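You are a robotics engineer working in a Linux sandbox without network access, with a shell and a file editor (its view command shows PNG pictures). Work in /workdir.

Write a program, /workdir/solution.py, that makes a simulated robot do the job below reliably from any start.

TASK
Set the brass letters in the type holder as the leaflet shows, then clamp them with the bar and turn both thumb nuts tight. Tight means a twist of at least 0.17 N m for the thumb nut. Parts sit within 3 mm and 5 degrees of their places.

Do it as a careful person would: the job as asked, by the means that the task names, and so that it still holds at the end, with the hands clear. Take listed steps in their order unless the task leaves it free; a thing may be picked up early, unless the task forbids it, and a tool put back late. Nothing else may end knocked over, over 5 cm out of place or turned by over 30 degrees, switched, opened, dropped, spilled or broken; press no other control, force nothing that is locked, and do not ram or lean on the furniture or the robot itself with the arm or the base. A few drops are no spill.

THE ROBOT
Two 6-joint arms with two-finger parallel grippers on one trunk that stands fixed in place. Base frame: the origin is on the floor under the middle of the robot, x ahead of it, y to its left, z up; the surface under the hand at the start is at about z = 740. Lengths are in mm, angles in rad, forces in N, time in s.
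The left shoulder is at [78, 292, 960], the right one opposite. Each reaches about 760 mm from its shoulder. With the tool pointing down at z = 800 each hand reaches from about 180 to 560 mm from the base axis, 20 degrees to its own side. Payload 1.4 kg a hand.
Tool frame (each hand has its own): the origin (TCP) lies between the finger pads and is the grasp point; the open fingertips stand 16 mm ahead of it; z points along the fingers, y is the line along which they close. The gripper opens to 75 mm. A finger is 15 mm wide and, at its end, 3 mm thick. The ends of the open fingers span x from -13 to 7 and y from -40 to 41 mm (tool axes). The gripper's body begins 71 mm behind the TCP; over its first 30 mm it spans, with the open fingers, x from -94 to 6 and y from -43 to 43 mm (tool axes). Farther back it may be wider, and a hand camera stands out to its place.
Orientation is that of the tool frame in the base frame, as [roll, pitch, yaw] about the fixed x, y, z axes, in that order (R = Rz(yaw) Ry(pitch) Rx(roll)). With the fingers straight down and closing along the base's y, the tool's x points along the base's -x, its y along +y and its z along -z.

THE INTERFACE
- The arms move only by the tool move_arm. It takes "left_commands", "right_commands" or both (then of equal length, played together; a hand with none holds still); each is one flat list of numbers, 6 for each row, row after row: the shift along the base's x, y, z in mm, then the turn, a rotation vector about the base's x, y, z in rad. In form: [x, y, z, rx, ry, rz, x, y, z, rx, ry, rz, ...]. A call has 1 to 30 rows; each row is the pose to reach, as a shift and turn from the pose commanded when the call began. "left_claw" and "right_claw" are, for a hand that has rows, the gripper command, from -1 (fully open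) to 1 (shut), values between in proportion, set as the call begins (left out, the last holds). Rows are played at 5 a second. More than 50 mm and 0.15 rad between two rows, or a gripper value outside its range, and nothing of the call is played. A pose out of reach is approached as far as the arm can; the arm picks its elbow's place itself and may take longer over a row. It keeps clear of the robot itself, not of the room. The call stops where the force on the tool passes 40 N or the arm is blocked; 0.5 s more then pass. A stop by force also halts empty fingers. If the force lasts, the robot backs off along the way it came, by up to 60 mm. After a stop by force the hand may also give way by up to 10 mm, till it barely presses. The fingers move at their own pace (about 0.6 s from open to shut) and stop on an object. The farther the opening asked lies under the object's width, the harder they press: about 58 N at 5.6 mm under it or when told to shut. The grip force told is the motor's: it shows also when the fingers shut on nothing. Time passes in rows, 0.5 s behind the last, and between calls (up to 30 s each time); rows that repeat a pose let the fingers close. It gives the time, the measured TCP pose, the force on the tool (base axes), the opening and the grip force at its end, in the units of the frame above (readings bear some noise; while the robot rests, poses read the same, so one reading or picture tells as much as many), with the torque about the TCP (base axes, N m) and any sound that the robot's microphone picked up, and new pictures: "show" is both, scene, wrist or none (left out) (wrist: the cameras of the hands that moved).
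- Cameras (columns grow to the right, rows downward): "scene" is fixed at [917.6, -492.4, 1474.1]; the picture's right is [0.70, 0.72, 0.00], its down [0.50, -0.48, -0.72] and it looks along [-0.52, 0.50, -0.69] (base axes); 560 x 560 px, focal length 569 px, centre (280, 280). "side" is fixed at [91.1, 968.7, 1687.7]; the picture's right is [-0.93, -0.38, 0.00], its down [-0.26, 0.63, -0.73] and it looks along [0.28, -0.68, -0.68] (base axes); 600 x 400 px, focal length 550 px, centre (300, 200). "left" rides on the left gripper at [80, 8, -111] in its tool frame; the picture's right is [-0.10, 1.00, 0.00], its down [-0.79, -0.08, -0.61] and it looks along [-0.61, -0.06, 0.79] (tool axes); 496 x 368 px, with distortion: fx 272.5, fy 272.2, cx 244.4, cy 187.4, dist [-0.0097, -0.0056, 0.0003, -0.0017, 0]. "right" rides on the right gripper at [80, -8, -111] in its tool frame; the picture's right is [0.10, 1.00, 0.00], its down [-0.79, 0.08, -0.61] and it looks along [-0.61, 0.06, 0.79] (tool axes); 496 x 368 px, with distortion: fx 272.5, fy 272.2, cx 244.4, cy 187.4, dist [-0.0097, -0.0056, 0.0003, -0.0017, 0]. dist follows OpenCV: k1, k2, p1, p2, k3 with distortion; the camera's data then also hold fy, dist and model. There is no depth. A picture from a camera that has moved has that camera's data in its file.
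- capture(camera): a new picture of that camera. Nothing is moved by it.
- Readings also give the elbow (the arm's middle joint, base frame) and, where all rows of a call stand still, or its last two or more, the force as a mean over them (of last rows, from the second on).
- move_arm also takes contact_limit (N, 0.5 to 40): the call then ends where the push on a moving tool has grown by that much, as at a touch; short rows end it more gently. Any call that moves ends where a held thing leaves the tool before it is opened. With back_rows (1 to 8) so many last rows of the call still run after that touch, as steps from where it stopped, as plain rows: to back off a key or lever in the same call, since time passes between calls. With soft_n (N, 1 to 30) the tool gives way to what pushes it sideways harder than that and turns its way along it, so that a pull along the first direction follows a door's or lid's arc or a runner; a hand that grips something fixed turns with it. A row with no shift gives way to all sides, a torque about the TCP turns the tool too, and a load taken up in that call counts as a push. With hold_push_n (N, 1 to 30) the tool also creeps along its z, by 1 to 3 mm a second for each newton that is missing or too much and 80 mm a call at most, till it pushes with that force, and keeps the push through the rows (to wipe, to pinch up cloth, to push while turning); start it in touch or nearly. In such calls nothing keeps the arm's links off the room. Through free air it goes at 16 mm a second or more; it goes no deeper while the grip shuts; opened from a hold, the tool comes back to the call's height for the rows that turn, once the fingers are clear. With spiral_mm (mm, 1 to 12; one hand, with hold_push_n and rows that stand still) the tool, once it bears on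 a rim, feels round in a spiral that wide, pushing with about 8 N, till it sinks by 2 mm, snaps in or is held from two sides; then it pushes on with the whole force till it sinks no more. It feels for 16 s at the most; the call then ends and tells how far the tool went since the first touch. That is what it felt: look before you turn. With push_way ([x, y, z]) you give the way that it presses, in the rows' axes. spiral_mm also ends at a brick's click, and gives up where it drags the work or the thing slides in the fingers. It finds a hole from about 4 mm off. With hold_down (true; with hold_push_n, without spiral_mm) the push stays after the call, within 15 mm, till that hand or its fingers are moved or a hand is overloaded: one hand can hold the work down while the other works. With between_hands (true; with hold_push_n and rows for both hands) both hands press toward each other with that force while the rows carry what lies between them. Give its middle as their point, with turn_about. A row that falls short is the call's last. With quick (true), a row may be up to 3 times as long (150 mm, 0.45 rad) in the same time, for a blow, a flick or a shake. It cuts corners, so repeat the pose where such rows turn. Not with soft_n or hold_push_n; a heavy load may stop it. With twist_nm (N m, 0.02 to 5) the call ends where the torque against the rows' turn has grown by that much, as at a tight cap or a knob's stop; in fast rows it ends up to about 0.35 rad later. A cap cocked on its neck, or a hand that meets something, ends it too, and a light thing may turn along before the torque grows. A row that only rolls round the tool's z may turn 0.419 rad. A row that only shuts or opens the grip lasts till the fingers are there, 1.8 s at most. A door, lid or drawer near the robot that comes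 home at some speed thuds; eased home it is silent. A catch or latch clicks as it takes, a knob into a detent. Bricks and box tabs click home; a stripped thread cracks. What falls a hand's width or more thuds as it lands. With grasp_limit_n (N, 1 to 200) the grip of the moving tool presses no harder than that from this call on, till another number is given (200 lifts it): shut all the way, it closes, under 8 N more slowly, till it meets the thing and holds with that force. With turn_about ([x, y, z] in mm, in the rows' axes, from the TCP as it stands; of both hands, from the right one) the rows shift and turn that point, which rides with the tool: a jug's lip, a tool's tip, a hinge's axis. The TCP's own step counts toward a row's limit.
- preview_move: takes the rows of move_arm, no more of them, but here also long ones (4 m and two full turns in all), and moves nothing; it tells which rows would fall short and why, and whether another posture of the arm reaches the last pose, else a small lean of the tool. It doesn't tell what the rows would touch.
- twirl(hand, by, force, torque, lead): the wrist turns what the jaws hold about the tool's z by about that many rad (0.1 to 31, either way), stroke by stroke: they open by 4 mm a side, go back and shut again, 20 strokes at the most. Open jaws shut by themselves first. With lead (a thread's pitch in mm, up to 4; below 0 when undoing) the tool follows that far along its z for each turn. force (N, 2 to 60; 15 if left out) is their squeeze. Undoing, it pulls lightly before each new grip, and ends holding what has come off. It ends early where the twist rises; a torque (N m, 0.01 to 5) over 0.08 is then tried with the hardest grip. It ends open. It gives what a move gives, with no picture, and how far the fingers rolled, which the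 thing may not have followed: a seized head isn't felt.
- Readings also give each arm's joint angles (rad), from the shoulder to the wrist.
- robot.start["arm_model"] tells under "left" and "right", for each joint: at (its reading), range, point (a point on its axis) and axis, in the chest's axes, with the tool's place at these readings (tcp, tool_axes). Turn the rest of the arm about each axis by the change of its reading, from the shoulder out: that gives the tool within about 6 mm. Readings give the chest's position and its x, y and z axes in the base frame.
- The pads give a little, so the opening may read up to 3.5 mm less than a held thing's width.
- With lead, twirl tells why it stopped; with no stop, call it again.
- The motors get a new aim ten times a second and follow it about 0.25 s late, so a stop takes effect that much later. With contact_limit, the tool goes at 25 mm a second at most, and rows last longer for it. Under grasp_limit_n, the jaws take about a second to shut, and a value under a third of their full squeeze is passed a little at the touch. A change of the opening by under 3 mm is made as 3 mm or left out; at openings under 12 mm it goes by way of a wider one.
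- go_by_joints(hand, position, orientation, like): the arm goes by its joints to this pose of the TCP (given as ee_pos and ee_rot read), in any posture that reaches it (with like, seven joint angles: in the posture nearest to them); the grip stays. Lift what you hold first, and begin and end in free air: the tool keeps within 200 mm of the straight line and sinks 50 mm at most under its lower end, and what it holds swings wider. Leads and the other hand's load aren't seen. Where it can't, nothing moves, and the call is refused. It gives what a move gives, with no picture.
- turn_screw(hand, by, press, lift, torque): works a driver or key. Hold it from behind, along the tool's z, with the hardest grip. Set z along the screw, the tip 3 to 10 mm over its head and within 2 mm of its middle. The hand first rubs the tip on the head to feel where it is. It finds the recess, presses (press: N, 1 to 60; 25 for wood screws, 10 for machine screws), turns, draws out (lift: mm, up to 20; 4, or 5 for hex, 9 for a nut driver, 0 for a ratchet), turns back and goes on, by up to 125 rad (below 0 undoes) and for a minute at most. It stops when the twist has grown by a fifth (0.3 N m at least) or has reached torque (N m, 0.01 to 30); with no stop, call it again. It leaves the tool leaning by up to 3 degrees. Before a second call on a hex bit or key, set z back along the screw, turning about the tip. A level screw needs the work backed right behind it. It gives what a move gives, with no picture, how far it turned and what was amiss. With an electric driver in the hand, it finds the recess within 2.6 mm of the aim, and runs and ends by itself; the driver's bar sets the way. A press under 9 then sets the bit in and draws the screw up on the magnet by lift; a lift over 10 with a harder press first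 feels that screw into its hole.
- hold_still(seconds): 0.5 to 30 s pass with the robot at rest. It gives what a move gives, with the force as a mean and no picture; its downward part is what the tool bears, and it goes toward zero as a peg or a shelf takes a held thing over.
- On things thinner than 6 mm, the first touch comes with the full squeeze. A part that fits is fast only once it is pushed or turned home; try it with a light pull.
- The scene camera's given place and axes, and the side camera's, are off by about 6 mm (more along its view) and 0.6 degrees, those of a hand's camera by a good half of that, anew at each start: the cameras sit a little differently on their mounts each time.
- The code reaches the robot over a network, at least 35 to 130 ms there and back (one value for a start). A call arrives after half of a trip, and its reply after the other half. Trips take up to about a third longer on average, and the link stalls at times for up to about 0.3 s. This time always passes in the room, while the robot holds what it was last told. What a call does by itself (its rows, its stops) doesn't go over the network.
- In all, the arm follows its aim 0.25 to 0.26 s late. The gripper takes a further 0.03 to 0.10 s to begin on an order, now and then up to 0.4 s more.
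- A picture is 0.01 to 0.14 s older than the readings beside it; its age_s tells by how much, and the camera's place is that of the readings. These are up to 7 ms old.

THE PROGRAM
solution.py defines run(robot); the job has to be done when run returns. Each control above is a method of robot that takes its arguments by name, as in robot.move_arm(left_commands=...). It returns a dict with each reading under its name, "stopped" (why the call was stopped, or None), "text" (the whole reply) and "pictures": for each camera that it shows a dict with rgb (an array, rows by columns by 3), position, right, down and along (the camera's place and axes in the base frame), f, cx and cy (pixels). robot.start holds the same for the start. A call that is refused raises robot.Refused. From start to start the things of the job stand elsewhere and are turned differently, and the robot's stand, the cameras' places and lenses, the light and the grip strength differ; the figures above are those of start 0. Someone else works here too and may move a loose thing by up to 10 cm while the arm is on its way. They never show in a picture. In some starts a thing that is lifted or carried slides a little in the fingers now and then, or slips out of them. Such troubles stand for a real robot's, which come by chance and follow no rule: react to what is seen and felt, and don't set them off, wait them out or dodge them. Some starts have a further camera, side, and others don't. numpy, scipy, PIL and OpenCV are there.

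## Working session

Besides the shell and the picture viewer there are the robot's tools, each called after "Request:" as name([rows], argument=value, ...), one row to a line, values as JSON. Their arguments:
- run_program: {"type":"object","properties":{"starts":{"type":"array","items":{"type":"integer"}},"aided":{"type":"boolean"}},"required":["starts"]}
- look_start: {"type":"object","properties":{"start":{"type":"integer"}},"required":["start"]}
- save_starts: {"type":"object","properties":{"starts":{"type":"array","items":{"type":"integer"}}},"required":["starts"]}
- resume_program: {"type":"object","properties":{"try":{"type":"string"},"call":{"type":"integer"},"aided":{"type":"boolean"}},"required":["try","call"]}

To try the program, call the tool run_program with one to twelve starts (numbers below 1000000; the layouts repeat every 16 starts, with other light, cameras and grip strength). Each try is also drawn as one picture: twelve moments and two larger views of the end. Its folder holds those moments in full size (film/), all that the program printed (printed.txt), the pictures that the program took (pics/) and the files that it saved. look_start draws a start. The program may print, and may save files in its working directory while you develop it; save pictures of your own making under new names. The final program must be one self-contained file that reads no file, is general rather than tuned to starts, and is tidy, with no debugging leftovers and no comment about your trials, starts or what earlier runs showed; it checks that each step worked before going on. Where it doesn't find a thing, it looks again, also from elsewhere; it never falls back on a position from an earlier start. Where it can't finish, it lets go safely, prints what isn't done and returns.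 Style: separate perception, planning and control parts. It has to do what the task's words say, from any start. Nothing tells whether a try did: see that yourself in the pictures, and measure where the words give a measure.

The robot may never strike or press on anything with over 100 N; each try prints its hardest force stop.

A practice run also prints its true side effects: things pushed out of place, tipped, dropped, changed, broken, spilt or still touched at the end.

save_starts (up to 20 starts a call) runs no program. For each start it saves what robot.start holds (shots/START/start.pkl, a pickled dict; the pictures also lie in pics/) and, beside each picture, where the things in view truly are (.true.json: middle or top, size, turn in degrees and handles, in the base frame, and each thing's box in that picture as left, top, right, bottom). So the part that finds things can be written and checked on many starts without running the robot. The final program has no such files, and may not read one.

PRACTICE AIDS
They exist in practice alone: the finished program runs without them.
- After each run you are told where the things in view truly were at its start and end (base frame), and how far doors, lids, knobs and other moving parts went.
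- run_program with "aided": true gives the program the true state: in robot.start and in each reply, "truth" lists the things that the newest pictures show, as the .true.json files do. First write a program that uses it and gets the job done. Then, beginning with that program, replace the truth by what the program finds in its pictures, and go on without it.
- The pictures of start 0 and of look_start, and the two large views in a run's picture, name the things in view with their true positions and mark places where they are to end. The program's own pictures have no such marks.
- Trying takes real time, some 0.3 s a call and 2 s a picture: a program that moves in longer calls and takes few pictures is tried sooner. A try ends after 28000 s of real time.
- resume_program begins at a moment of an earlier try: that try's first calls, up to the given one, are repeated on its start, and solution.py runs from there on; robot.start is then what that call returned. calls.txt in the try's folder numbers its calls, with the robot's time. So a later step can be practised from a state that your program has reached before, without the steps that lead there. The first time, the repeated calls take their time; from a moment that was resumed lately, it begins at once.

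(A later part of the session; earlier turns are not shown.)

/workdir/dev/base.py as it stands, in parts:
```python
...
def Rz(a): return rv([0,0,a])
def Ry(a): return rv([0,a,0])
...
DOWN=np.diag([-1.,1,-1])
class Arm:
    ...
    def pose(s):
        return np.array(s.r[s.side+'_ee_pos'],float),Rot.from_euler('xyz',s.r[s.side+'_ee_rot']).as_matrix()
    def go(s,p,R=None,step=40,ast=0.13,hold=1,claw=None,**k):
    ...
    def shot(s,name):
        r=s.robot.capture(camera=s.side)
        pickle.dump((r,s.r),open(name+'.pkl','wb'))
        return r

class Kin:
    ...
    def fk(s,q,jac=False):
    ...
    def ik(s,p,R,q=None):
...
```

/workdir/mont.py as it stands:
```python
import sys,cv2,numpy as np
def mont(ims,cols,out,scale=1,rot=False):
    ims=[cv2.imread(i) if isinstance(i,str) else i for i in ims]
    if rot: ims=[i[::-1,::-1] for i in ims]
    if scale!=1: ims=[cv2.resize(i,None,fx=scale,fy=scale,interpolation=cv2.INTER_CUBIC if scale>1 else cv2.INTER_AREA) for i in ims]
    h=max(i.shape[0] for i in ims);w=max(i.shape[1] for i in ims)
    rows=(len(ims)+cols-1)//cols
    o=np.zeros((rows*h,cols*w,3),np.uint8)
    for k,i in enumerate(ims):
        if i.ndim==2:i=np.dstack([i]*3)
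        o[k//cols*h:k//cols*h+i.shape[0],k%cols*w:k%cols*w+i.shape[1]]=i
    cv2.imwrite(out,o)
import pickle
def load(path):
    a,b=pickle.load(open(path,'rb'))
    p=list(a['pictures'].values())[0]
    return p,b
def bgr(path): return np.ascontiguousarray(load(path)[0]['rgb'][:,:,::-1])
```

```bash
cd /workdir; cat > solution.py <<'E'
import sys; sys.path.insert(0,'/workdir/dev')
from base import *
def run(robot):
    T=lambda pit,yaw=0:Rz(np.radians(yaw))@Ry(-np.radians(pit))@DOWN
    A={s:Arm(robot,s) for s in('left','right')};K={s:Kin(robot.start,s) for s in A}
    rng=np.random.default_rng(int(abs(robot.start['left_ee_pos'][0])*10))
    A['left'].go([260,380,950],DOWN);A['right'].go([260,-380,950],DOWN)
    print(A['right'].r['text'])
    F=np.radians([.35,1.25,1.0,.95,.85,.7]);SG=np.array([1,1,-1,1,1,1])
    def qm(s):
        p,R=A[s].pose();return K[s].ik(p,R,np.array(A[s].r[s+'_joint angles'])[K[s].k])[0]
    def play(seq):
        a={}
        for s in A:
            P=[K[s].fk(q) for q in seq[s]]
            a[s+'_commands']=[float(x) for p,R in P for x in np.r_[p-A[s].p,Rot.from_matrix(R@A[s].R.T).as_rotvec()]]
            A[s].p,A[s].R=P[-1]
        r=robot.move_arm(**a)
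        if r['stopped'] or 'out of reach' in r['text']:print(r['text'][-500:])
        for s in A:A[s].r=r
    def dith(q,n,a0,a1,per=2):return [q+F*SG*a*(-1)**(k//per) for k,a in enumerate(np.linspace(a0,a1,n))]+[q]
    log=[]
    for ip,(p,pit,yaw) in enumerate([([380,300,850],0,0),([400,150,850],10,-90),([500,400,850],20,40)]):
        Q={}
        for s,g in(('left',1),('right',-1)):
            A[s].go(np.array(p)*[1,g,1],T(pit,yaw*g));Q[s]=K[s].ik(A[s].p,A[s].R,qm(s))[0]
        B={s:0 for s in A}
        for i in range(3):
            play({s:dith(Q[s],24,1.6,.6) for s in A})
            for s in A:B[s]=B[s]+(Q[s]-qm(s))/3
        for it in range(96):
            kind=it%12;seq={};q0={s:qm(s) for s in A};tg={}
            for s in A:
                q=Q[s]+rng.normal(0,1,6)*np.radians(.3 if (it//12)%2 else 1.2);d=q-q0[s];b=B[s];c=q0[s]+b
                if kind==0:sq=dith(q+b,8,1.4,.8)
                if kind==1:sq=dith(q+b,12,1.3,.7)
                if kind==2:sq=dith(q+b,12,1.5,.7)
                if kind==3:sq=dith(q+b,20,1.6,.6)
                if kind==4:sq=dith(q+b,12,2.5,1.,1)
                if kind==5:sq=dith(q+b,12,1.1,.6)
                if kind==6:sq=[c+d*t+F*np.sign(d)*.8 for t in(.33,.66,1,1,1)]+[q+b]
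                if kind==7:sq=[c+d*t+F*np.sign(d)*.8 for t in(.5,1)]+dith(q+b,8,1.2,.8)
                if kind>=8:
                    n=(1,1,2,4)[kind-8];h=np.sign(d)*F*rng.uniform(.7,(2.8,2.8,2.,1.8)[kind-8],6);sq=[c]+[c+h]*n+[c];q=c+h-b
                seq[s]=sq;tg[s]=q
            play(seq)
            for s in A:log.append(dict(s=s,ip=ip,kind=kind,small=(it//12)%2,q0=q0[s],tg=tg[s],q1=qm(s),seq=np.array(seq[s]),b=B[s],J=K[s].fk(Q[s],True)[2],f=np.r_[A[s].r[s+'_force'],A[s].r[s+'_ft_torque']]))
        play({s:[Q[s]] for s in A})
    pickle.dump((robot.start['arm_model'],log),open('log.pkl','wb'))
E
```

```text
(no output)
```

Request:
run_program(starts=[3,5,12])

```text
start 3: the program crashed; ended at 209 s after 81 calls; force stops 0; side effects: none; picture: runs/008_start3/film.png
truly, at the start (base frame, mm): type holder middle [380.0, -5.0, 758.0], turned -90.0 degrees; letter o block middle [421.0, 327.0, 763.0], turned 94.0 degrees; letter r block middle [398.0, 227.0, 763.0], turned 38.0 degrees; letter r block middle [256.0, -435.0, 755.0], turned 105.0 degrees; letter a block middle [279.0, 332.0, 763.0], turned -130.0 degrees; letter v block middle [190.0, -242.0, 755.0], turned -13.0 degrees; letter e block middle [542.0, 258.0, 755.0], turned 81.0 degrees; letter l block middle [209.0, 233.0, 763.0], turned -2.0 degrees; letter a block middle [301.0, 267.0, 763.0], turned -64.0 degrees; letter t block middle [192.0, -292.0, 755.0], turned -87.0 degrees; letter e block middle [371.0, 362.0, 763.0], turned 26.0 degrees; letter l block middle [282.0, 217.0, 763.0], turned -89.0 degrees; letter i block middle [307.0, 130.0, 750.0], turned 4.0 degrees; letter e block middle [448.0, 260.0, 763.0], turned 102.0 degrees; letter r block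 middle [382.0, -220.0, 763.0], turned -90.0 degrees; clamp bar middle [350.0, -370.0, 760.0], turned 0.0 degrees
truly, at the end (base frame, mm): type holder middle [380.0, -5.0, 758.0], turned -90.0 degrees; letter o block middle [421.0, 327.0, 763.0], turned 94.0 degrees; letter r block middle [398.0, 227.0, 763.0], turned 38.0 degrees; letter r block middle [256.0, -435.0, 755.0], turned 105.0 degrees; letter a block middle [279.0, 332.0, 763.0], turned -130.0 degrees; letter v block middle [190.0, -242.0, 755.0], turned -13.0 degrees; letter e block middle [542.0, 258.0, 755.0], turned 81.0 degrees; letter l block middle [209.0, 233.0, 763.0], turned -2.0 degrees; letter a block middle [301.0, 267.0, 763.0], turned -64.0 degrees; letter e block middle [371.0, 362.0, 763.0], turned 26.0 degrees; letter l block middle [282.0, 217.0, 763.0], turned -89.0 degrees; letter i block middle [307.0, 130.0, 750.0], turned 4.0 degrees; letter e block middle [448.0, 260.0, 763.0], turned 102.0 degrees; letter r block middle [382.0, -220.0, 763.0], turned -90.0 degrees; clamp bar middle [350.0, -370.0, 760.0], turned 0.0 degrees; thumb nut middle [468.0, -302.0, 753.0], turned 7.0 degrees
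clock: 4.3
left_ee_pos: [259.2, 378.6, 949.0]
left_ee_rot: [3.136, -0.012, -3.136]
left_force: [2.2, 0.1, 1.4]
left_ft_torque: [-0.01, 0.04, 0.03]
left_opening: 75.0
left_grip_force: 0.0
left_joint angles: [-0.307, -0.044, 0.0, 1.995, 1.203, 1.581, -0.302]
left_elbow: [68.0, 302.0, 1224.0]
right_ee_pos: [254.8, -378.3, 950.1]
right_ee_rot: [3.14, -0.017, 3.129]
right_force: [-1.5, 0.0, -0.7]
right_ft_torque: [-0.02, 0.03, -0.04]
right_opening: 75.0
right_grip_force: 0.0
right_joint angles: [-0.318, -0.054, 0.0, 2.0, 1.213, 1.574, -0.304]
right_elbow: [65.0, -302.0, 1224.0]
right joints allow a turn about the tool's z of: [2.618, -1.745]
chest position: [0.1, 0.0, 960.0]
chest axes: [[1.0, 0.0, 0.0], [0.0, 1.0, 0.0], [0.0, 0.0, 1.0]]
Traceback (most recent call last):
  File "solution.py", line 46, in run
    play(seq)
    ~~~~^^^^^
  File "solution.py", line 18, in play
    r=robot.move_arm(**a)
Refused: row 1 steps farther than a row can; nothing moved

start 5: the program crashed; ended at 363 s after 138 calls; force stops 0; side effects: none; picture: runs/008_start5/film.png
truly, at the start (base frame, mm): type holder middle [480.0, -105.0, 758.0], turned -90.0 degrees; letter o block middle [353.0, 250.0, 763.0], turned -90.0 degrees; letter r block middle [353.0, 120.0, 763.0], turned -90.0 degrees; letter r block middle [547.0, -320.0, 763.0], turned -90.0 degrees; letter a block middle [423.0, 234.0, 763.0], turned 98.0 degrees; letter v block middle [458.0, -539.0, 755.0], turned 65.0 degrees; letter e block middle [534.0, 109.0, 763.0], turned 65.0 degrees; letter l block middle [523.0, 190.0, 763.0], turned -144.0 degrees; letter a block middle [586.0, 170.0, 763.0], turned 93.0 degrees; letter t block middle [282.0, -400.0, 755.0], turned 120.0 degrees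; letter e block middle [416.0, 45.0, 750.0], turned 166.0 degrees; letter l block middle [308.0, 184.0, 763.0], turned -169.0 degrees; letter i block middle [413.0, 292.0, 763.0], turned -128.0 degrees; letter e block middle [424.0, 127.0, 763.0], turned 60.0 degrees; letter r block middle [482.0, -320.0, 763.0], turned -90.0 degrees; clamp bar middle [450.0, -470.0, 760.0], turned 0.0 degrees
truly, at the end (base frame, mm): type holder middle [480.0, -105.0, 758.0], turned -90.0 degrees; letter o block middle [353.0, 250.0, 763.0], turned -90.0 degrees; letter r block middle [353.0, 120.0, 763.0], turned -90.0 degrees; letter r block middle [547.0, -320.0, 763.0], turned -90.0 degrees; letter a block middle [423.0, 234.0, 763.0], turned 98.0 degrees; letter v block middle [458.0, -539.0, 755.0], turned 65.0 degrees; letter e block middle [534.0, 109.0, 763.0], turned 65.0 degrees; letter l block middle [523.0, 190.0, 763.0], turned -144.0 degrees; letter a block middle [586.0, 170.0, 763.0], turned 93.0 degrees; letter t block middle [282.0, -400.0, 755.0], turned 120.0 degrees; letter e block middle [416.0, 45.0, 750.0], turned 166.0 degrees; letter l block middle [308.0, 184.0, 763.0], turned -169.0 degrees; letter i block middle [413.0, 292.0, 763.0], turned -128.0 degrees; letter e block middle [424.0, 127.0, 763.0], turned 60.0 degrees; letter r block middle [482.0, -320.0, 763.0], turned -90.0 degrees; clamp bar middle [450.0, -470.0, 760.0], turned 0.0 degrees
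clock: 4.4
left_ee_pos: [260.0, 380.7, 950.1]
left_ee_rot: [3.14, -0.012, -3.133]
left_force: [0.7, 0.2, 0.1]
left_ft_torque: [-0.01, 0.03, 0.0]
left_opening: 75.0
left_grip_force: 0.0
left_joint angles: [-0.318, -0.038, 0.0, 1.984, 1.206, 1.576, -0.309]
left_elbow: [69.0, 303.0, 1223.9]
right_ee_pos: [259.8, -380.0, 955.1]
right_ee_rot: [-3.129, 0.012, 3.126]
right_force: [0.8, 0.1, 0.7]
right_ft_torque: [-0.05, 0.03, -0.01]
right_opening: 75.0
right_grip_force: 0.1
right_joint angles: [-0.314, -0.066, 0.0, 1.986, 1.206, 1.58, -0.298]
right_elbow: [62.1, -301.0, 1222.9]
right joints allow a turn about the tool's z of: [2.618, -1.745]
chest position: [0.2, 0.0, 960.0]
chest axes: [[1.0, 0.0, 0.0], [0.0, 1.0, 0.0], [0.0, 0.0, 1.0]]
Traceback (most recent call last):
  File "solution.py", line 46, in run
    play(seq)
    ~~~~^^^^^
  File "solution.py", line 18, in play
    r=robot.move_arm(**a)
Refused: row 1 steps farther than a row can; nothing moved

start 12: the program crashed; ended at 99 s after 36 calls; force stops 0; side effects: none; picture: runs/008_start12/film.png
truly, at the start (base frame, mm): type holder middle [380.0, -55.0, 758.0], turned -90.0 degrees; letter o block middle [210.0, 345.0, 763.0], turned -43.0 degrees; letter r block middle [377.0, 242.0, 763.0], turned -121.0 degrees; letter r block middle [403.0, -502.0, 755.0], turned 167.0 degrees; letter a block middle [434.0, 331.0, 763.0], turned -118.0 degrees; letter v block middle [252.0, -270.0, 763.0], turned -90.0 degrees; letter e block middle [180.0, 249.0, 755.0], turned -57.0 degrees; letter l block middle [318.0, 235.0, 763.0], turned -90.0 degrees; letter a block middle [487.0, 219.0, 763.0], turned -48.0 degrees; letter t block middle [317.0, -270.0, 763.0], turned -90.0 degrees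; letter e block middle [465.0, 284.0, 763.0], turned -37.0 degrees; letter l block middle [250.0, 192.0, 763.0], turned 22.0 degrees; letter i block middle [519.0, 313.0, 746.0], turned -136.0 degrees; letter e block middle [441.0, 234.0, 763.0], turned -29.0 degrees; letter r block middle [382.0, -270.0, 763.0], turned -90.0 degrees; clamp bar middle [350.0, -420.0, 760.0], turned 0.0 degrees
truly, at the end (base frame, mm): type holder middle [380.0, -55.0, 758.0], turned -90.0 degrees; letter o block middle [210.0, 345.0, 763.0], turned -43.0 degrees; letter r block middle [377.0, 242.0, 763.0], turned -121.0 degrees; letter r block middle [403.0, -502.0, 755.0], turned 167.0 degrees; letter a block middle [434.0, 331.0, 763.0], turned -118.0 degrees; letter v block middle [252.0, -270.0, 763.0], turned -90.0 degrees; letter e block middle [180.0, 249.0, 755.0], turned -57.0 degrees; letter l block middle [318.0, 235.0, 763.0], turned -90.0 degrees; letter a block middle [487.0, 219.0, 763.0], turned -48.0 degrees; letter t block middle [317.0, -270.0, 763.0], turned -90.0 degrees; letter e block middle [465.0, 284.0, 763.0], turned -37.0 degrees; letter l block middle [250.0, 192.0, 763.0], turned 22.0 degrees; letter i block middle [519.0, 313.0, 746.0], turned -136.0 degrees; letter e block middle [441.0, 234.0, 763.0], turned -29.0 degrees; letter r block middle [382.0, -270.0, 763.0], turned -90.0 degrees; clamp bar middle [350.0, -420.0, 760.0], turned 0.0 degrees
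clock: 3.1
left_ee_pos: [261.5, 379.2, 949.1]
left_ee_rot: [3.131, -0.014, -3.134]
left_force: [1.8, -0.4, 0.5]
left_ft_torque: [0.0, 0.02, 0.06]
left_opening: 75.1
left_grip_force: 0.0
left_joint angles: [-0.305, -0.035, 0.0, 1.986, 1.201, 1.585, -0.298]
left_elbow: [69.8, 303.0, 1223.8]
right_ee_pos: [259.6, -383.2, 949.3]
right_ee_rot: [-3.138, -0.014, -3.135]
right_force: [1.3, -1.5, 1.5]
right_ft_torque: [0.01, 0.03, 0.05]
right_opening: 75.1
right_grip_force: 0.0
right_joint angles: [-0.323, -0.037, 0.0, 1.986, 1.204, 1.578, -0.33]
right_elbow: [69.8, -303.0, 1223.9]
right joints allow a turn about the tool's z of: [2.618, -1.745]
chest position: [0.1, 0.0, 960.1]
chest axes: [[1.0, 0.0, 0.0], [0.0, 1.0, 0.0], [0.0, 0.0, 1.0]]
Traceback (most recent call last):
  File "solution.py", line 46, in run
    play(seq)
    ~~~~^^^^^
  File "solution.py", line 18, in play
    r=robot.move_arm(**a)
Refused: row 1 steps farther than a row can; nothing moved
```

```bash
cd /workdir; python - <<'E'
s=open('solution.py').read()
s=s.replace("    print(A['right'].r['text'])\n","")
s=s.replace("""            P=[K[s].fk(q) for q in seq[s]]
""","""            P=[K[s].fk(q) for q in seq[s]]
""")
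s=s.replace("    def play(seq):\n        a={}\n","    def play(seq):\n        a={};old={s:(A[s].p,A[s].R) for s in A}\n")
s=s.replace("        r=robot.move_arm(**a)\n","        try:r=robot.move_arm(**a)\n        except robot.Refused:\n            for s in A:A[s].p,A[s].R=old[s]\n            return False\n")
s=s.replace("        for s in A:A[s].r=r\n","        for s in A:A[s].r=r\n        return True\n")
s=s.replace("            play(seq)\n","            if not play(seq):continue\n")
s=s.replace("dith(q+b,12,2.5,1.,1)","dith(q+b,12,2.2,1.,1)")
open('solution.py','w').write(s)
E
grep -n "play" solution.py
```

```text
11:    def play(seq):
32:            play({s:dith(Q[s],24,1.6,.6) for s in A})
49:            if not play(seq):continue
51:        play({s:[Q[s]] for s in A})
```

Request:
run_program(starts=[3,5])

```text
start 3: the program ran to its end; ended at 794 s after 308 calls; force stops 0; side effects: none; picture: runs/009_start3/film.png
truly, at the start (base frame, mm): type holder middle [380.0, -5.0, 758.0], turned -90.0 degrees; letter o block middle [421.0, 327.0, 763.0], turned 94.0 degrees; letter r block middle [398.0, 227.0, 763.0], turned 38.0 degrees; letter r block middle [256.0, -435.0, 755.0], turned 105.0 degrees; letter a block middle [279.0, 332.0, 763.0], turned -130.0 degrees; letter v block middle [190.0, -242.0, 755.0], turned -13.0 degrees; letter e block middle [542.0, 258.0, 755.0], turned 81.0 degrees; letter l block middle [209.0, 233.0, 763.0], turned -2.0 degrees; letter a block middle [301.0, 267.0, 763.0], turned -64.0 degrees; letter t block middle [192.0, -292.0, 755.0], turned -87.0 degrees; letter e block middle [371.0, 362.0, 763.0], turned 26.0 degrees; letter l block middle [282.0, 217.0, 763.0], turned -89.0 degrees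; letter i block middle [307.0, 130.0, 750.0], turned 4.0 degrees; letter e block middle [448.0, 260.0, 763.0], turned 102.0 degrees; letter r block middle [382.0, -220.0, 763.0], turned -90.0 degrees; clamp bar middle [350.0, -370.0, 760.0], turned 0.0 degrees
truly, at the end (base frame, mm): type holder middle [380.0, -5.0, 758.0], turned -90.0 degrees; letter o block middle [421.0, 327.0, 763.0], turned 94.0 degrees; letter r block middle [398.0, 227.0, 763.0], turned 38.0 degrees; letter r block middle [256.0, -435.0, 755.0], turned 105.0 degrees; letter a block middle [279.0, 332.0, 763.0], turned -130.0 degrees; letter v block middle [190.0, -242.0, 755.0], turned -13.0 degrees; letter e block middle [542.0, 258.0, 755.0], turned 81.0 degrees; letter l block middle [209.0, 233.0, 763.0], turned -2.0 degrees; letter a block middle [301.0, 267.0, 763.0], turned -64.0 degrees; letter t block middle [192.0, -292.0, 755.0], turned -87.0 degrees; letter e block middle [371.0, 362.0, 763.0], turned 26.0 degrees; letter l block middle [282.0, 217.0, 763.0], turned -89.0 degrees; letter i block middle [307.0, 130.0, 750.0], turned 4.0 degrees; letter e block middle [448.0, 260.0, 763.0], turned 102.0 degrees; letter r block middle [382.0, -220.0, 763.0], turned -90.0 degrees; clamp bar middle [350.0, -370.0, 760.0], turned 0.0 degrees

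start 5: the program ran to its end; ended at 794 s after 308 calls; force stops 0; side effects: none; picture: runs/009_start5/film.png
truly, at the start (base frame, mm): type holder middle [480.0, -105.0, 758.0], turned -90.0 degrees; letter o block middle [353.0, 250.0, 763.0], turned -90.0 degrees; letter r block middle [353.0, 120.0, 763.0], turned -90.0 degrees; letter r block middle [547.0, -320.0, 763.0], turned -90.0 degrees; letter a block middle [423.0, 234.0, 763.0], turned 98.0 degrees; letter v block middle [458.0, -539.0, 755.0], turned 65.0 degrees; letter e block middle [534.0, 109.0, 763.0], turned 65.0 degrees; letter l block middle [523.0, 190.0, 763.0], turned -144.0 degrees; letter a block middle [586.0, 170.0, 763.0], turned 93.0 degrees; letter t block middle [282.0, -400.0, 755.0], turned 120.0 degrees; letter e block middle [416.0, 45.0, 750.0], turned 166.0 degrees; letter l block middle [308.0, 184.0, 763.0], turned -169.0 degrees; letter i block middle [413.0, 292.0, 763.0], turned -128.0 degrees; letter e block middle [424.0, 127.0, 763.0], turned 60.0 degrees; letter r block middle [482.0, -320.0, 763.0], turned -90.0 degrees; clamp bar middle [450.0, -470.0, 760.0], turned 0.0 degrees
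truly, at the end (base frame, mm): type holder middle [480.0, -105.0, 758.0], turned -90.0 degrees; letter o block middle [353.0, 250.0, 763.0], turned -90.0 degrees; letter r block middle [353.0, 120.0, 763.0], turned -90.0 degrees; letter r block middle [547.0, -320.0, 763.0], turned -90.0 degrees; letter a block middle [423.0, 234.0, 763.0], turned 98.0 degrees; letter v block middle [458.0, -539.0, 755.0], turned 65.0 degrees; letter e block middle [534.0, 109.0, 763.0], turned 65.0 degrees; letter l block middle [523.0, 190.0, 763.0], turned -144.0 degrees; letter a block middle [586.0, 170.0, 763.0], turned 93.0 degrees; letter t block middle [282.0, -400.0, 755.0], turned 120.0 degrees; letter e block middle [416.0, 45.0, 750.0], turned 166.0 degrees; letter l block middle [308.0, 184.0, 763.0], turned -169.0 degrees; letter i block middle [413.0, 292.0, 763.0], turned -128.0 degrees; letter e block middle [424.0, 127.0, 763.0], turned 60.0 degrees; letter r block middle [482.0, -320.0, 763.0], turned -90.0 degrees; clamp bar middle [450.0, -470.0, 760.0], turned 0.0 degrees
```

```bash
cd /workdir; cat > t6.py <<'E'
import pickle,numpy as np
np.set_printoptions(precision=2,suppress=True,linewidth=190,formatter={'float':lambda x:'%5.2f'%x})
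L=[]
for st in(3,5):
    for l in pickle.load(open(f'runs/009_start{st}/log.pkl','rb'))[1]: l['st']=st;L.append(l)
F=np.array([.35,1.25,1.0,.95,.85,.7])
for k in range(8):
  for sm in(0,1):
    V=[l for l in L if l['kind']==k and l['small']==sm]
    e=np.array([l['q1']-l['tg'] for l in V]);c=np.array([l['J'][:3]@x for l,x in zip(V,e)])
    print(k,sm,len(V),'mean',np.degrees(e).mean(0),'sd',np.degrees(e).std(0),'cart rms',np.sqrt((c**2).mean(0)))
for k in(8,10,11):
    print('kind',k)
    V=[l for l in L if l['kind']==k or (k==8 and l['kind']==9)]
    h=np.degrees([l['tg']-l['q0'] for l in V]);m=np.degrees([l['q1']-l['q0'] for l in V])
    for j in range(6):
        a=abs(h[:,j])/F[j];s=m[:,j]*np.sign(h[:,j])/F[j]
        b=np.arange(.7,2.81,.15)
        print('  j',j,' '.join('%.2f:%.2f±%.2f'%(x+.075,s[(a>x)&(a<x+.15)].mean(),s[(a>x)&(a<x+.15)].std()) for x in b[::1 if k>8 else 2] if ((a>x)&(a<x+.15)).sum()>2))
for st in(3,5):
  for s in('left','right'):
    print(st,s,*[np.degrees([l['b'] for l in L if l['st']==st and l['s']==s and l['ip']==ip][0]) for ip in range(3)])
E
python t6.py
```

```text
0 0 48 mean [ 0.00  0.04 -0.00 -0.01  0.03  0.03] sd [ 0.10  0.17  0.16  0.17  0.10  0.14] cart rms [ 0.83  0.66  1.16]
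0 1 48 mean [ 0.02  0.08  0.01 -0.01  0.03  0.03] sd [ 0.10  0.18  0.19  0.16  0.10  0.12] cart rms [ 0.82  0.62  1.28]
1 0 46 mean [ 0.02 -0.00 -0.03  0.02  0.02  0.01] sd [ 0.09  0.18  0.14  0.16  0.12  0.12] cart rms [ 0.73  0.67  1.33]
1 1 48 mean [ 0.02  0.03  0.01 -0.02  0.02 -0.00] sd [ 0.12  0.17  0.16  0.13  0.12  0.09] cart rms [ 0.69  0.80  1.15]
2 0 48 mean [ 0.03 -0.03  0.02 -0.03  0.00  0.02] sd [ 0.09  0.15  0.17  0.16  0.10  0.11] cart rms [ 0.69  0.58  0.99]
2 1 48 mean [ 0.00  0.02  0.02 -0.03  0.02  0.00] sd [ 0.10  0.13  0.18  0.11  0.07  0.10] cart rms [ 0.66  0.68  0.70]
3 0 48 mean [ 0.02  0.05 -0.00 -0.01  0.01  0.02] sd [ 0.09  0.11  0.15  0.11  0.07  0.08] cart rms [ 0.63  0.58  0.80]
3 1 48 mean [ 0.01  0.01  0.02  0.01  0.00  0.00] sd [ 0.10  0.10  0.15  0.12  0.07  0.09] cart rms [ 0.57  0.56  0.64]
4 0 44 mean [-0.03  0.07  0.02  0.01  0.05 -0.09] sd [ 0.16  0.50  0.26  0.24  0.29  0.26] cart rms [ 1.55  1.45  3.45]
4 1 48 mean [ 0.03  0.07 -0.06 -0.01  0.09  0.05] sd [ 0.17  0.28  0.15  0.17  0.18  0.16] cart rms [ 1.22  0.96  1.82]
5 0 48 mean [ 0.03  0.03 -0.03 -0.05  0.02  0.01] sd [ 0.11  0.26  0.16  0.16  0.16  0.17] cart rms [ 1.03  1.02  1.81]
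5 1 48 mean [ 0.01  0.06 -0.04  0.02  0.03  0.02] sd [ 0.14  0.26  0.16  0.15  0.15  0.13] cart rms [ 0.84  0.86  1.63]
6 0 48 mean [ 0.00 -0.03 -0.00  0.02  0.00  0.02] sd [ 0.16  0.31  0.24  0.19  0.16  0.21] cart rms [ 1.05  1.01  2.04]
6 1 48 mean [ 0.04  0.09 -0.06 -0.00  0.02  0.03] sd [ 0.14  0.22  0.16  0.18  0.13  0.16] cart rms [ 0.89  0.96  1.57]
7 0 48 mean [ 0.03  0.16 -0.06  0.01  0.04  0.08] sd [ 0.12  0.18  0.15  0.15  0.11  0.10] cart rms [ 0.77  0.76  1.43]
7 1 48 mean [ 0.04  0.12 -0.02 -0.02  0.05  0.03] sd [ 0.10  0.16  0.17  0.15  0.09  0.10] cart rms [ 0.71  0.60  1.35]
kind 8
  j 0 0.77:0.12±0.16 1.07:0.01±0.14 1.38:0.06±0.22 1.68:0.08±0.18 1.98:0.03±0.20 2.28:0.19±0.20 2.58:0.09±0.14
  j 1 0.77:0.03±0.04 1.07:0.00±0.04 1.38:-0.00±0.04 1.68:0.03±0.05 1.98:0.09±0.07 2.28:0.32±0.18 2.58:0.45±0.15
  j 2 0.77:0.00±0.08 1.07:0.02±0.09 1.38:0.04±0.11 1.68:0.17±0.10 1.98:0.31±0.27 2.28:0.54±0.24 2.58:0.75±0.24
  j 3 0.77:0.03±0.13 1.07:0.08±0.08 1.38:0.17±0.15 1.68:0.27±0.16 1.98:0.29±0.17 2.28:0.43±0.15 2.58:0.50±0.18
  j 4 0.77:0.01±0.05 1.07:0.05±0.07 1.38:0.07±0.06 1.68:0.12±0.08 1.98:0.17±0.09 2.28:0.30±0.16 2.58:0.44±0.09
  j 5 0.77:0.02±0.10 1.07:0.01±0.09 1.38:0.07±0.07 1.68:0.06±0.09 1.98:0.17±0.12 2.28:0.21±0.11 2.58:0.41±0.16
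kind 10
  j 0 0.77:0.03±0.14 0.92:0.10±0.25 1.07:0.03±0.17 1.22:-0.04±0.23 1.38:0.07±0.15 1.53:0.12±0.26 1.68:0.10±0.13 1.83:0.18±0.25 1.98:0.06±0.20
  j 1 0.77:0.01±0.03 0.92:0.01±0.04 1.07:0.02±0.09 1.22:0.10±0.08 1.38:0.14±0.08 1.53:0.29±0.19 1.68:0.42±0.14 1.83:0.52±0.21 1.98:0.65±0.16
  j 2 0.77:0.01±0.09 0.92:0.10±0.09 1.07:0.15±0.17 1.22:0.36±0.26 1.38:0.31±0.24 1.53:0.47±0.18 1.68:0.58±0.31 1.83:0.74±0.23 1.98:0.95±0.22
  j 3 0.77:0.11±0.11 0.92:0.11±0.14 1.07:0.30±0.19 1.22:0.22±0.18 1.38:0.40±0.17 1.53:0.54±0.20 1.68:0.52±0.15 1.83:0.59±0.23 1.98:0.62±0.16
  j 4 0.77:0.06±0.06 0.92:0.03±0.05 1.07:0.08±0.08 1.22:0.11±0.08 1.38:0.22±0.12 1.53:0.24±0.11 1.68:0.46±0.12 1.83:0.48±0.18 1.98:0.53±0.10
  j 5 0.77:0.00±0.09 0.92:0.03±0.07 1.07:0.09±0.10 1.22:0.07±0.11 1.38:0.18±0.10 1.53:0.31±0.14 1.68:0.43±0.16 1.83:0.46±0.17 1.98:0.54±0.22
kind 11
  j 0 0.77:-0.04±0.16 0.92:0.12±0.22 1.07:-0.00±0.12 1.22:0.08±0.12 1.38:0.16±0.27 1.53:0.18±0.22 1.68:0.15±0.23 1.83:0.30±0.23
  j 1 0.77:-0.02±0.03 0.92:0.04±0.04 1.07:0.06±0.10 1.22:0.13±0.13 1.38:0.26±0.14 1.53:0.45±0.17 1.68:0.56±0.21 1.83:0.69±0.06
  j 2 0.77:0.09±0.11 0.92:0.19±0.19 1.07:0.26±0.18 1.22:0.45±0.26 1.38:0.52±0.25 1.53:0.61±0.26 1.68:0.73±0.24 1.83:0.89±0.16
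  j 3 0.77:0.13±0.14 0.92:0.18±0.14 1.07:0.26±0.20 1.22:0.41±0.14 1.38:0.54±0.20 1.53:0.60±0.26 1.68:0.72±0.21 1.83:0.75±0.27
  j 4 0.77:0.11±0.06 0.92:0.05±0.09 1.07:0.11±0.11 1.22:0.26±0.16 1.38:0.32±0.10 1.53:0.45±0.15 1.68:0.53±0.16 1.83:0.56±0.15
  j 5 0.77:0.06±0.08 0.92:0.05±0.08 1.07:0.14±0.14 1.22:0.26±0.24 1.38:0.32±0.25 1.53:0.56±0.21 1.68:0.64±0.18 1.83:0.85±0.22
3 left [ 0.15 -0.10 -0.28  0.05  0.03  0.02] [-0.01 -0.22 -0.08  0.00  0.01 -0.01] [-0.05 -0.13 -0.27  0.10  0.00 -0.16]
3 right [ 0.02 -0.25 -0.14 -0.01  0.01  0.05] [ 0.04 -0.39  0.10 -0.05 -0.02  0.04] [-0.10 -0.35 -0.16  0.01  0.02 -0.02]
5 left [ 0.05 -0.07 -0.12 -0.14 -0.07  0.02] [ 0.06 -0.06 -0.22  0.05 -0.05 -0.09] [-0.02 -0.13 -0.19 -0.24  0.05 -0.09]
5 right [-0.06 -0.15 -0.22  0.09  0.05 -0.05] [ 0.03 -0.19 -0.13 -0.02  0.02 -0.12] [-0.08 -0.01 -0.61  0.32  0.05 -0.04]
```

```bash
cd /workdir
cat > solution.py <<'E'
import sys; sys.path.insert(0,'/workdir/dev')
from base import *
def run(robot):
    T=lambda pit,yaw=0:Rz(np.radians(yaw))@Ry(-np.radians(pit))@DOWN
    L,R=Arm(robot,'left'),Arm(robot,'right')
    L.go([260,300,980],DOWN);R.go([260,-300,980],DOWN)
    for i,c in enumerate((-1,-.5,0,.3,.5,1)):
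        L.go(L.p,claw=c,hold=5);R.go(R.p,claw=c,hold=5);L.shot(f'L{i}');R.shot(f'R{i}')
    L.go(L.p,claw=-.5,hold=3);R.go(R.p,claw=-1,hold=3)
    # right hand looks at the left fingers
    R.go([300,-90,1010],T(75,90));R.shot('v0')
    k=1
    for yaw in(0,-90,90,-45):
        L.go([300,80,930],T(0,yaw));R.r=L.r;R.shot(f'v{k}');k+=1
    L.go([300,80,930],T(0,0));L.go([300,300,950]);R.go([300,-300,980],DOWN)
    R.go([250,-130,820],T(0,30),claw=1)
    R.go([250,-130,780])
    for z in list(range(770,709,-5))+list(range(715,781,10)):
        r=R.go([250,-130,z],hold=2)
        print(z,r['right_ee_pos'],r['right_force'],r['right_ft_torque'],np.round(r['right_ee_rot'],3))
    R.go([250,-130,740],hold=2)
    for dy in range(3,40,4):
        r=R.go([250,-130+dy,740],hold=2)
        print('dy',dy,r['right_ee_pos'],r['right_force'],r['right_ft_torque'])
    R.go([250,-100,850])
E
```

```text
(no output)
```

Request:
run_program(starts=[4])

```text
start 4: the program ran to its end; ended at 97 s after 75 calls; force stops 0; side effects: none; picture: runs/010_start4/film.png
truly, at the start (base frame, mm): type holder middle [530.0, -5.0, 758.0], turned -90.0 degrees; letter o block middle [544.0, 435.0, 750.0], turned 157.0 degrees; letter r block middle [597.0, 263.0, 763.0], turned -131.0 degrees; letter r block middle [597.0, -220.0, 763.0], turned -90.0 degrees; letter a block middle [597.0, 311.0, 763.0], turned 134.0 degrees; letter v block middle [402.0, -220.0, 763.0], turned -90.0 degrees; letter e block middle [535.0, 257.0, 763.0], turned 37.0 degrees; letter l block middle [439.0, 254.0, 763.0], turned 87.0 degrees; letter a block middle [480.0, 279.0, 763.0], turned -44.0 degrees; letter t block middle [467.0, -220.0, 763.0], turned -90.0 degrees; letter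 e block middle [560.0, 357.0, 763.0], turned 11.0 degrees; letter l block middle [327.0, 202.0, 755.0], turned 43.0 degrees; letter i block middle [419.0, 140.0, 750.0], turned 173.0 degrees; letter e block middle [367.0, 296.0, 763.0], turned -165.0 degrees; letter r block middle [548.0, -459.0, 755.0], turned -126.0 degrees; clamp bar middle [500.0, -370.0, 760.0], turned 0.0 degrees
truly, at the end (base frame, mm): type holder middle [530.0, -5.0, 758.0], turned -90.0 degrees; letter o block middle [544.0, 435.0, 750.0], turned 157.0 degrees; letter r block middle [597.0, 263.0, 763.0], turned -131.0 degrees; letter r block middle [597.0, -220.0, 763.0], turned -90.0 degrees; letter a block middle [597.0, 311.0, 763.0], turned 134.0 degrees; letter v block middle [402.0, -220.0, 763.0], turned -90.0 degrees; letter e block middle [535.0, 257.0, 763.0], turned 37.0 degrees; letter l block middle [439.0, 254.0, 763.0], turned 87.0 degrees; letter a block middle [480.0, 279.0, 763.0], turned -44.0 degrees; letter t block middle [467.0, -220.0, 763.0], turned -90.0 degrees; letter e block middle [560.0, 357.0, 763.0], turned 11.0 degrees; letter l block middle [327.0, 202.0, 755.0], turned 43.0 degrees; letter i block middle [419.0, 140.0, 750.0], turned 173.0 degrees; letter e block middle [367.0, 296.0, 763.0], turned -165.0 degrees; letter r block middle [548.0, -459.0, 755.0], turned -126.0 degrees; clamp bar middle [500.0, -370.0, 760.0], turned 0.0 degrees
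770 [252.9, -127.9, 775.7] [0.8, -0.2, 0.8] [0.03, 0.05, 0.03] [ 3.131  0.009 -2.615]
765 [253.0, -127.7, 771.1] [-0.9, 0.1, 0.5] [-0.02, 0.0, 0.03] [ 3.131  0.009 -2.615]
760 [253.1, -127.5, 765.9] [0.2, -0.4, 0.4] [0.01, 0.02, 0.03] [ 3.131  0.009 -2.615]
755 [253.7, -127.0, 761.1] [0.0, -0.1, 1.0] [0.02, 0.02, 0.02] [ 3.131  0.01  -2.615]
750 [252.7, -128.1, 755.0] [0.1, 0.1, 1.9] [-0.02, 0.03, 0.03] [ 3.131  0.007 -2.615]
745 [253.1, -127.3, 750.6] [-0.6, -0.9, 1.2] [0.0, 0.06, 0.05] [ 3.131  0.009 -2.615]
740 [253.5, -127.2, 745.6] [-0.3, 0.2, 0.9] [0.0, 0.01, -0.01] [ 3.131  0.009 -2.615]
735 [253.2, -127.1, 743.9] [0.2, 0.6, 0.6] [-0.04, 0.04, 0.02] [ 3.131  0.007 -2.615]
730 [253.7, -126.7, 743.4] [1.0, -0.3, 1.1] [-0.03, 0.06, -0.02] [ 3.131  0.01  -2.615]
725 [253.6, -126.8, 743.4] [-0.5, -0.9, 1.9] [0.01, 0.04, 0.03] [ 3.131  0.01  -2.615]
720 [253.5, -126.8, 743.4] [0.3, -0.3, 0.6] [-0.03, 0.05, 0.01] [ 3.131  0.009 -2.615]
715 [253.5, -126.9, 743.4] [1.4, -0.2, 1.2] [0.03, 0.04, 0.0] [ 3.131  0.009 -2.615]
710 [253.4, -126.9, 743.4] [0.3, -0.2, 1.4] [0.0, 0.02, 0.02] [ 3.131  0.009 -2.615]
715 [253.2, -127.1, 743.5] [0.1, 0.1, -0.2] [0.02, 0.01, 0.03] [ 3.131  0.009 -2.615]
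725 [249.4, -130.2, 747.7] [0.4, 0.3, -1.0] [0.04, -0.03, 0.04] [ 3.135 -0.01  -2.615]
735 [247.6, -131.9, 757.5] [0.4, 0.1, -1.9] [0.03, 0.01, -0.02] [ 3.135 -0.017 -2.615]
745 [245.1, -133.8, 766.6] [0.3, -0.9, -0.7] [0.01, -0.03, 0.0] [ 3.136 -0.024 -2.614]
755 [244.2, -134.8, 776.6] [-1.0, 0.4, -1.0] [0.05, 0.02, -0.03] [ 3.136 -0.028 -2.614]
765 [245.5, -133.8, 786.7] [-0.4, 0.1, -1.4] [0.02, -0.03, -0.01] [ 3.136 -0.024 -2.614]
775 [244.8, -134.3, 796.0] [-0.3, 0.1, -1.4] [0.04, -0.01, 0.02] [ 3.136 -0.024 -2.614]
dy 3 [251.3, -127.9, 772.2] [-0.3, -0.9, 1.1] [0.0, 0.05, 0.0]
dy 7 [248.3, -125.8, 770.9] [-0.8, -1.4, 0.9] [0.0, 0.03, 0.02]
dy 11 [247.8, -121.7, 770.1] [-1.2, -2.0, 0.6] [-0.01, 0.05, -0.01]
dy 15 [249.5, -117.4, 770.2] [-0.5, -2.7, 0.7] [0.0, -0.02, 0.04]
dy 19 [251.2, -112.2, 770.2] [-0.4, -1.9, 0.2] [0.03, -0.03, 0.03]
dy 23 [250.1, -108.5, 770.0] [-1.5, -2.1, 0.2] [0.02, -0.02, 0.02]
dy 27 [250.7, -103.8, 770.3] [-0.7, -1.5, 1.4] [0.02, -0.03, 0.02]
dy 31 [250.1, -100.1, 770.2] [-1.6, -1.4, 0.9] [0.0, 0.01, 0.03]
dy 35 [250.3, -96.5, 770.4] [-0.7, -1.9, 1.1] [-0.01, -0.03, 0.02]
dy 39 [250.6, -92.8, 770.2] [-1.4, -1.4, 0.2] [0.06, -0.01, 0.03]
```

```bash
cd /workdir; sed -n 46,56p runs/010_start4/calls.txt | cut -c1-400; python -c "
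from mont import *
mont([bgr(f'runs/010_start4/{n}.pkl') for n in ['v0','v1','v2','v3','v4','R4']],3,'pics/m.png',1,True)"
```

```text
46 64.9 s move_arm
47 66.0 s move_arm
48 67.2 s move_arm
49 68.4 s move_arm
50 69.5 s move_arm
51 70.3 s move_arm
52 71.1 s move_arm
53 71.8 s move_arm
54 72.6 s move_arm
55 73.3 s move_arm
56 74.1 s move_arm
```

View /workdir/pics/m.png

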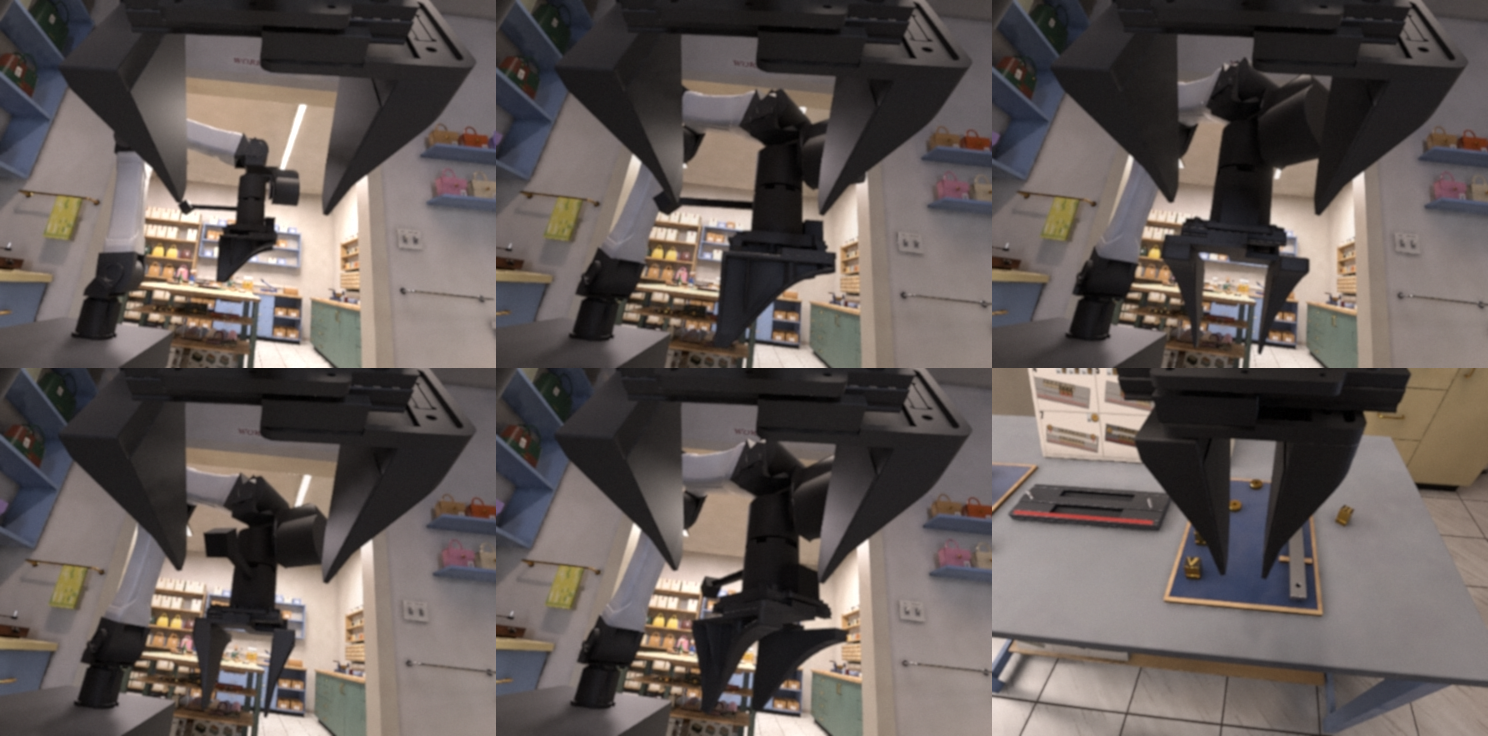

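View /workdir/runs/010_start4/film.png

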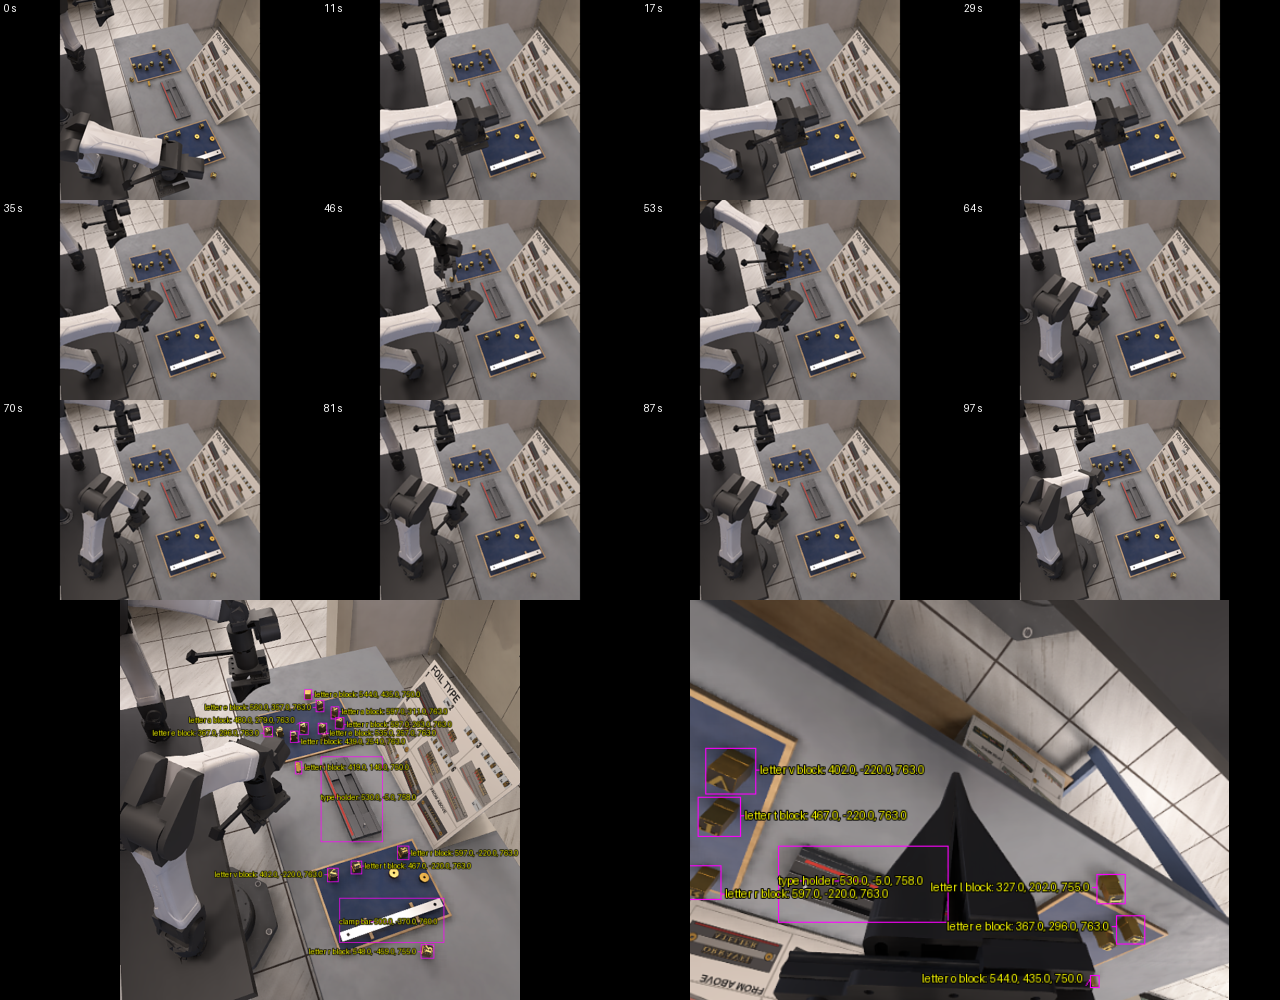

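```bash
cd /workdir; cat > solution.py <<'E'
import sys; sys.path.insert(0,'/workdir/dev')
from base import *
import re,time
def run(robot):
    T=lambda pit,yaw=0:Rz(np.radians(yaw))@Ry(-np.radians(pit))@DOWN
    L,R=Arm(robot,'left'),Arm(robot,'right')
    L.go([300,300,980],DOWN);R.go([300,-300,980],DOWN)
    t=time.time();n=0
    for x,y,pit,yaw in[(250,-130,0,30),(250,-300,0,0),(230,-300,0,0),(200,-300,0,0),(200,-100,0,0),(230,-100,0,0),(200,-450,0,0),(200,-550,0,0),(200,-100,0,90),(180,-100,0,90),(160,-100,0,90),(180,-300,0,90),(180,-300,0,-90),(180,-300,-20,90),(180,-300,-20,0),(180,-300,-30,60),(180,-250,-20,90)]:
        w=Rot.from_matrix(T(pit,yaw)@R.R.T).as_rotvec()
        rows=[np.r_[np.array([x,y,z])-R.p,w] for z in range(940,740,-10)]
        try:r=robot.preview_move(right_commands=[float(v) for r in rows for v in r])
        except robot.Refused as e:print(e);continue
        if n==0:print(r.keys())
        n+=1
        print((x,y,pit,yaw),r['text'][:420].replace('\n',' | '))
    print(time.time()-t)
    R.go([360,-60,830],T(0,30),claw=1)
    R.go([360,-60,780])
    for z in list(range(770,709,-6))+list(range(716,760,10)):
        r=R.go([360,-60,z],hold=2)
        print(z,r['right_ee_pos'],r['right_force'],r['right_ft_torque'],np.round(r['right_ee_rot'],3))
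    R.go([360,-60,740],hold=2)
    for dy in range(3,40,4):
        r=R.go([360,-60+dy,740],hold=2)
        print('dy',dy,r['right_ee_pos'],r['right_force'],r['right_ft_torque'])
    R.go([360,-30,850])
E
python - <<'E'
from mont import *
a=bgr('runs/010_start4/v1.pkl')[::-1,::-1];b=bgr('runs/010_start4/v2.pkl')[::-1,::-1]
g=lambda i:(255*(i/255.)**.55).astype(np.uint8)
ims=[g(a[210:360,200:350]),g(b[210:360,160:330])]+[g(bgr(f'runs/010_start4/R{i}.pkl')[::-1,::-1][80:230,165:335]) for i in(0,3,4,5)]
mont(ims,3,'pics/m.png',3)
E
```

```text
(no output)
```

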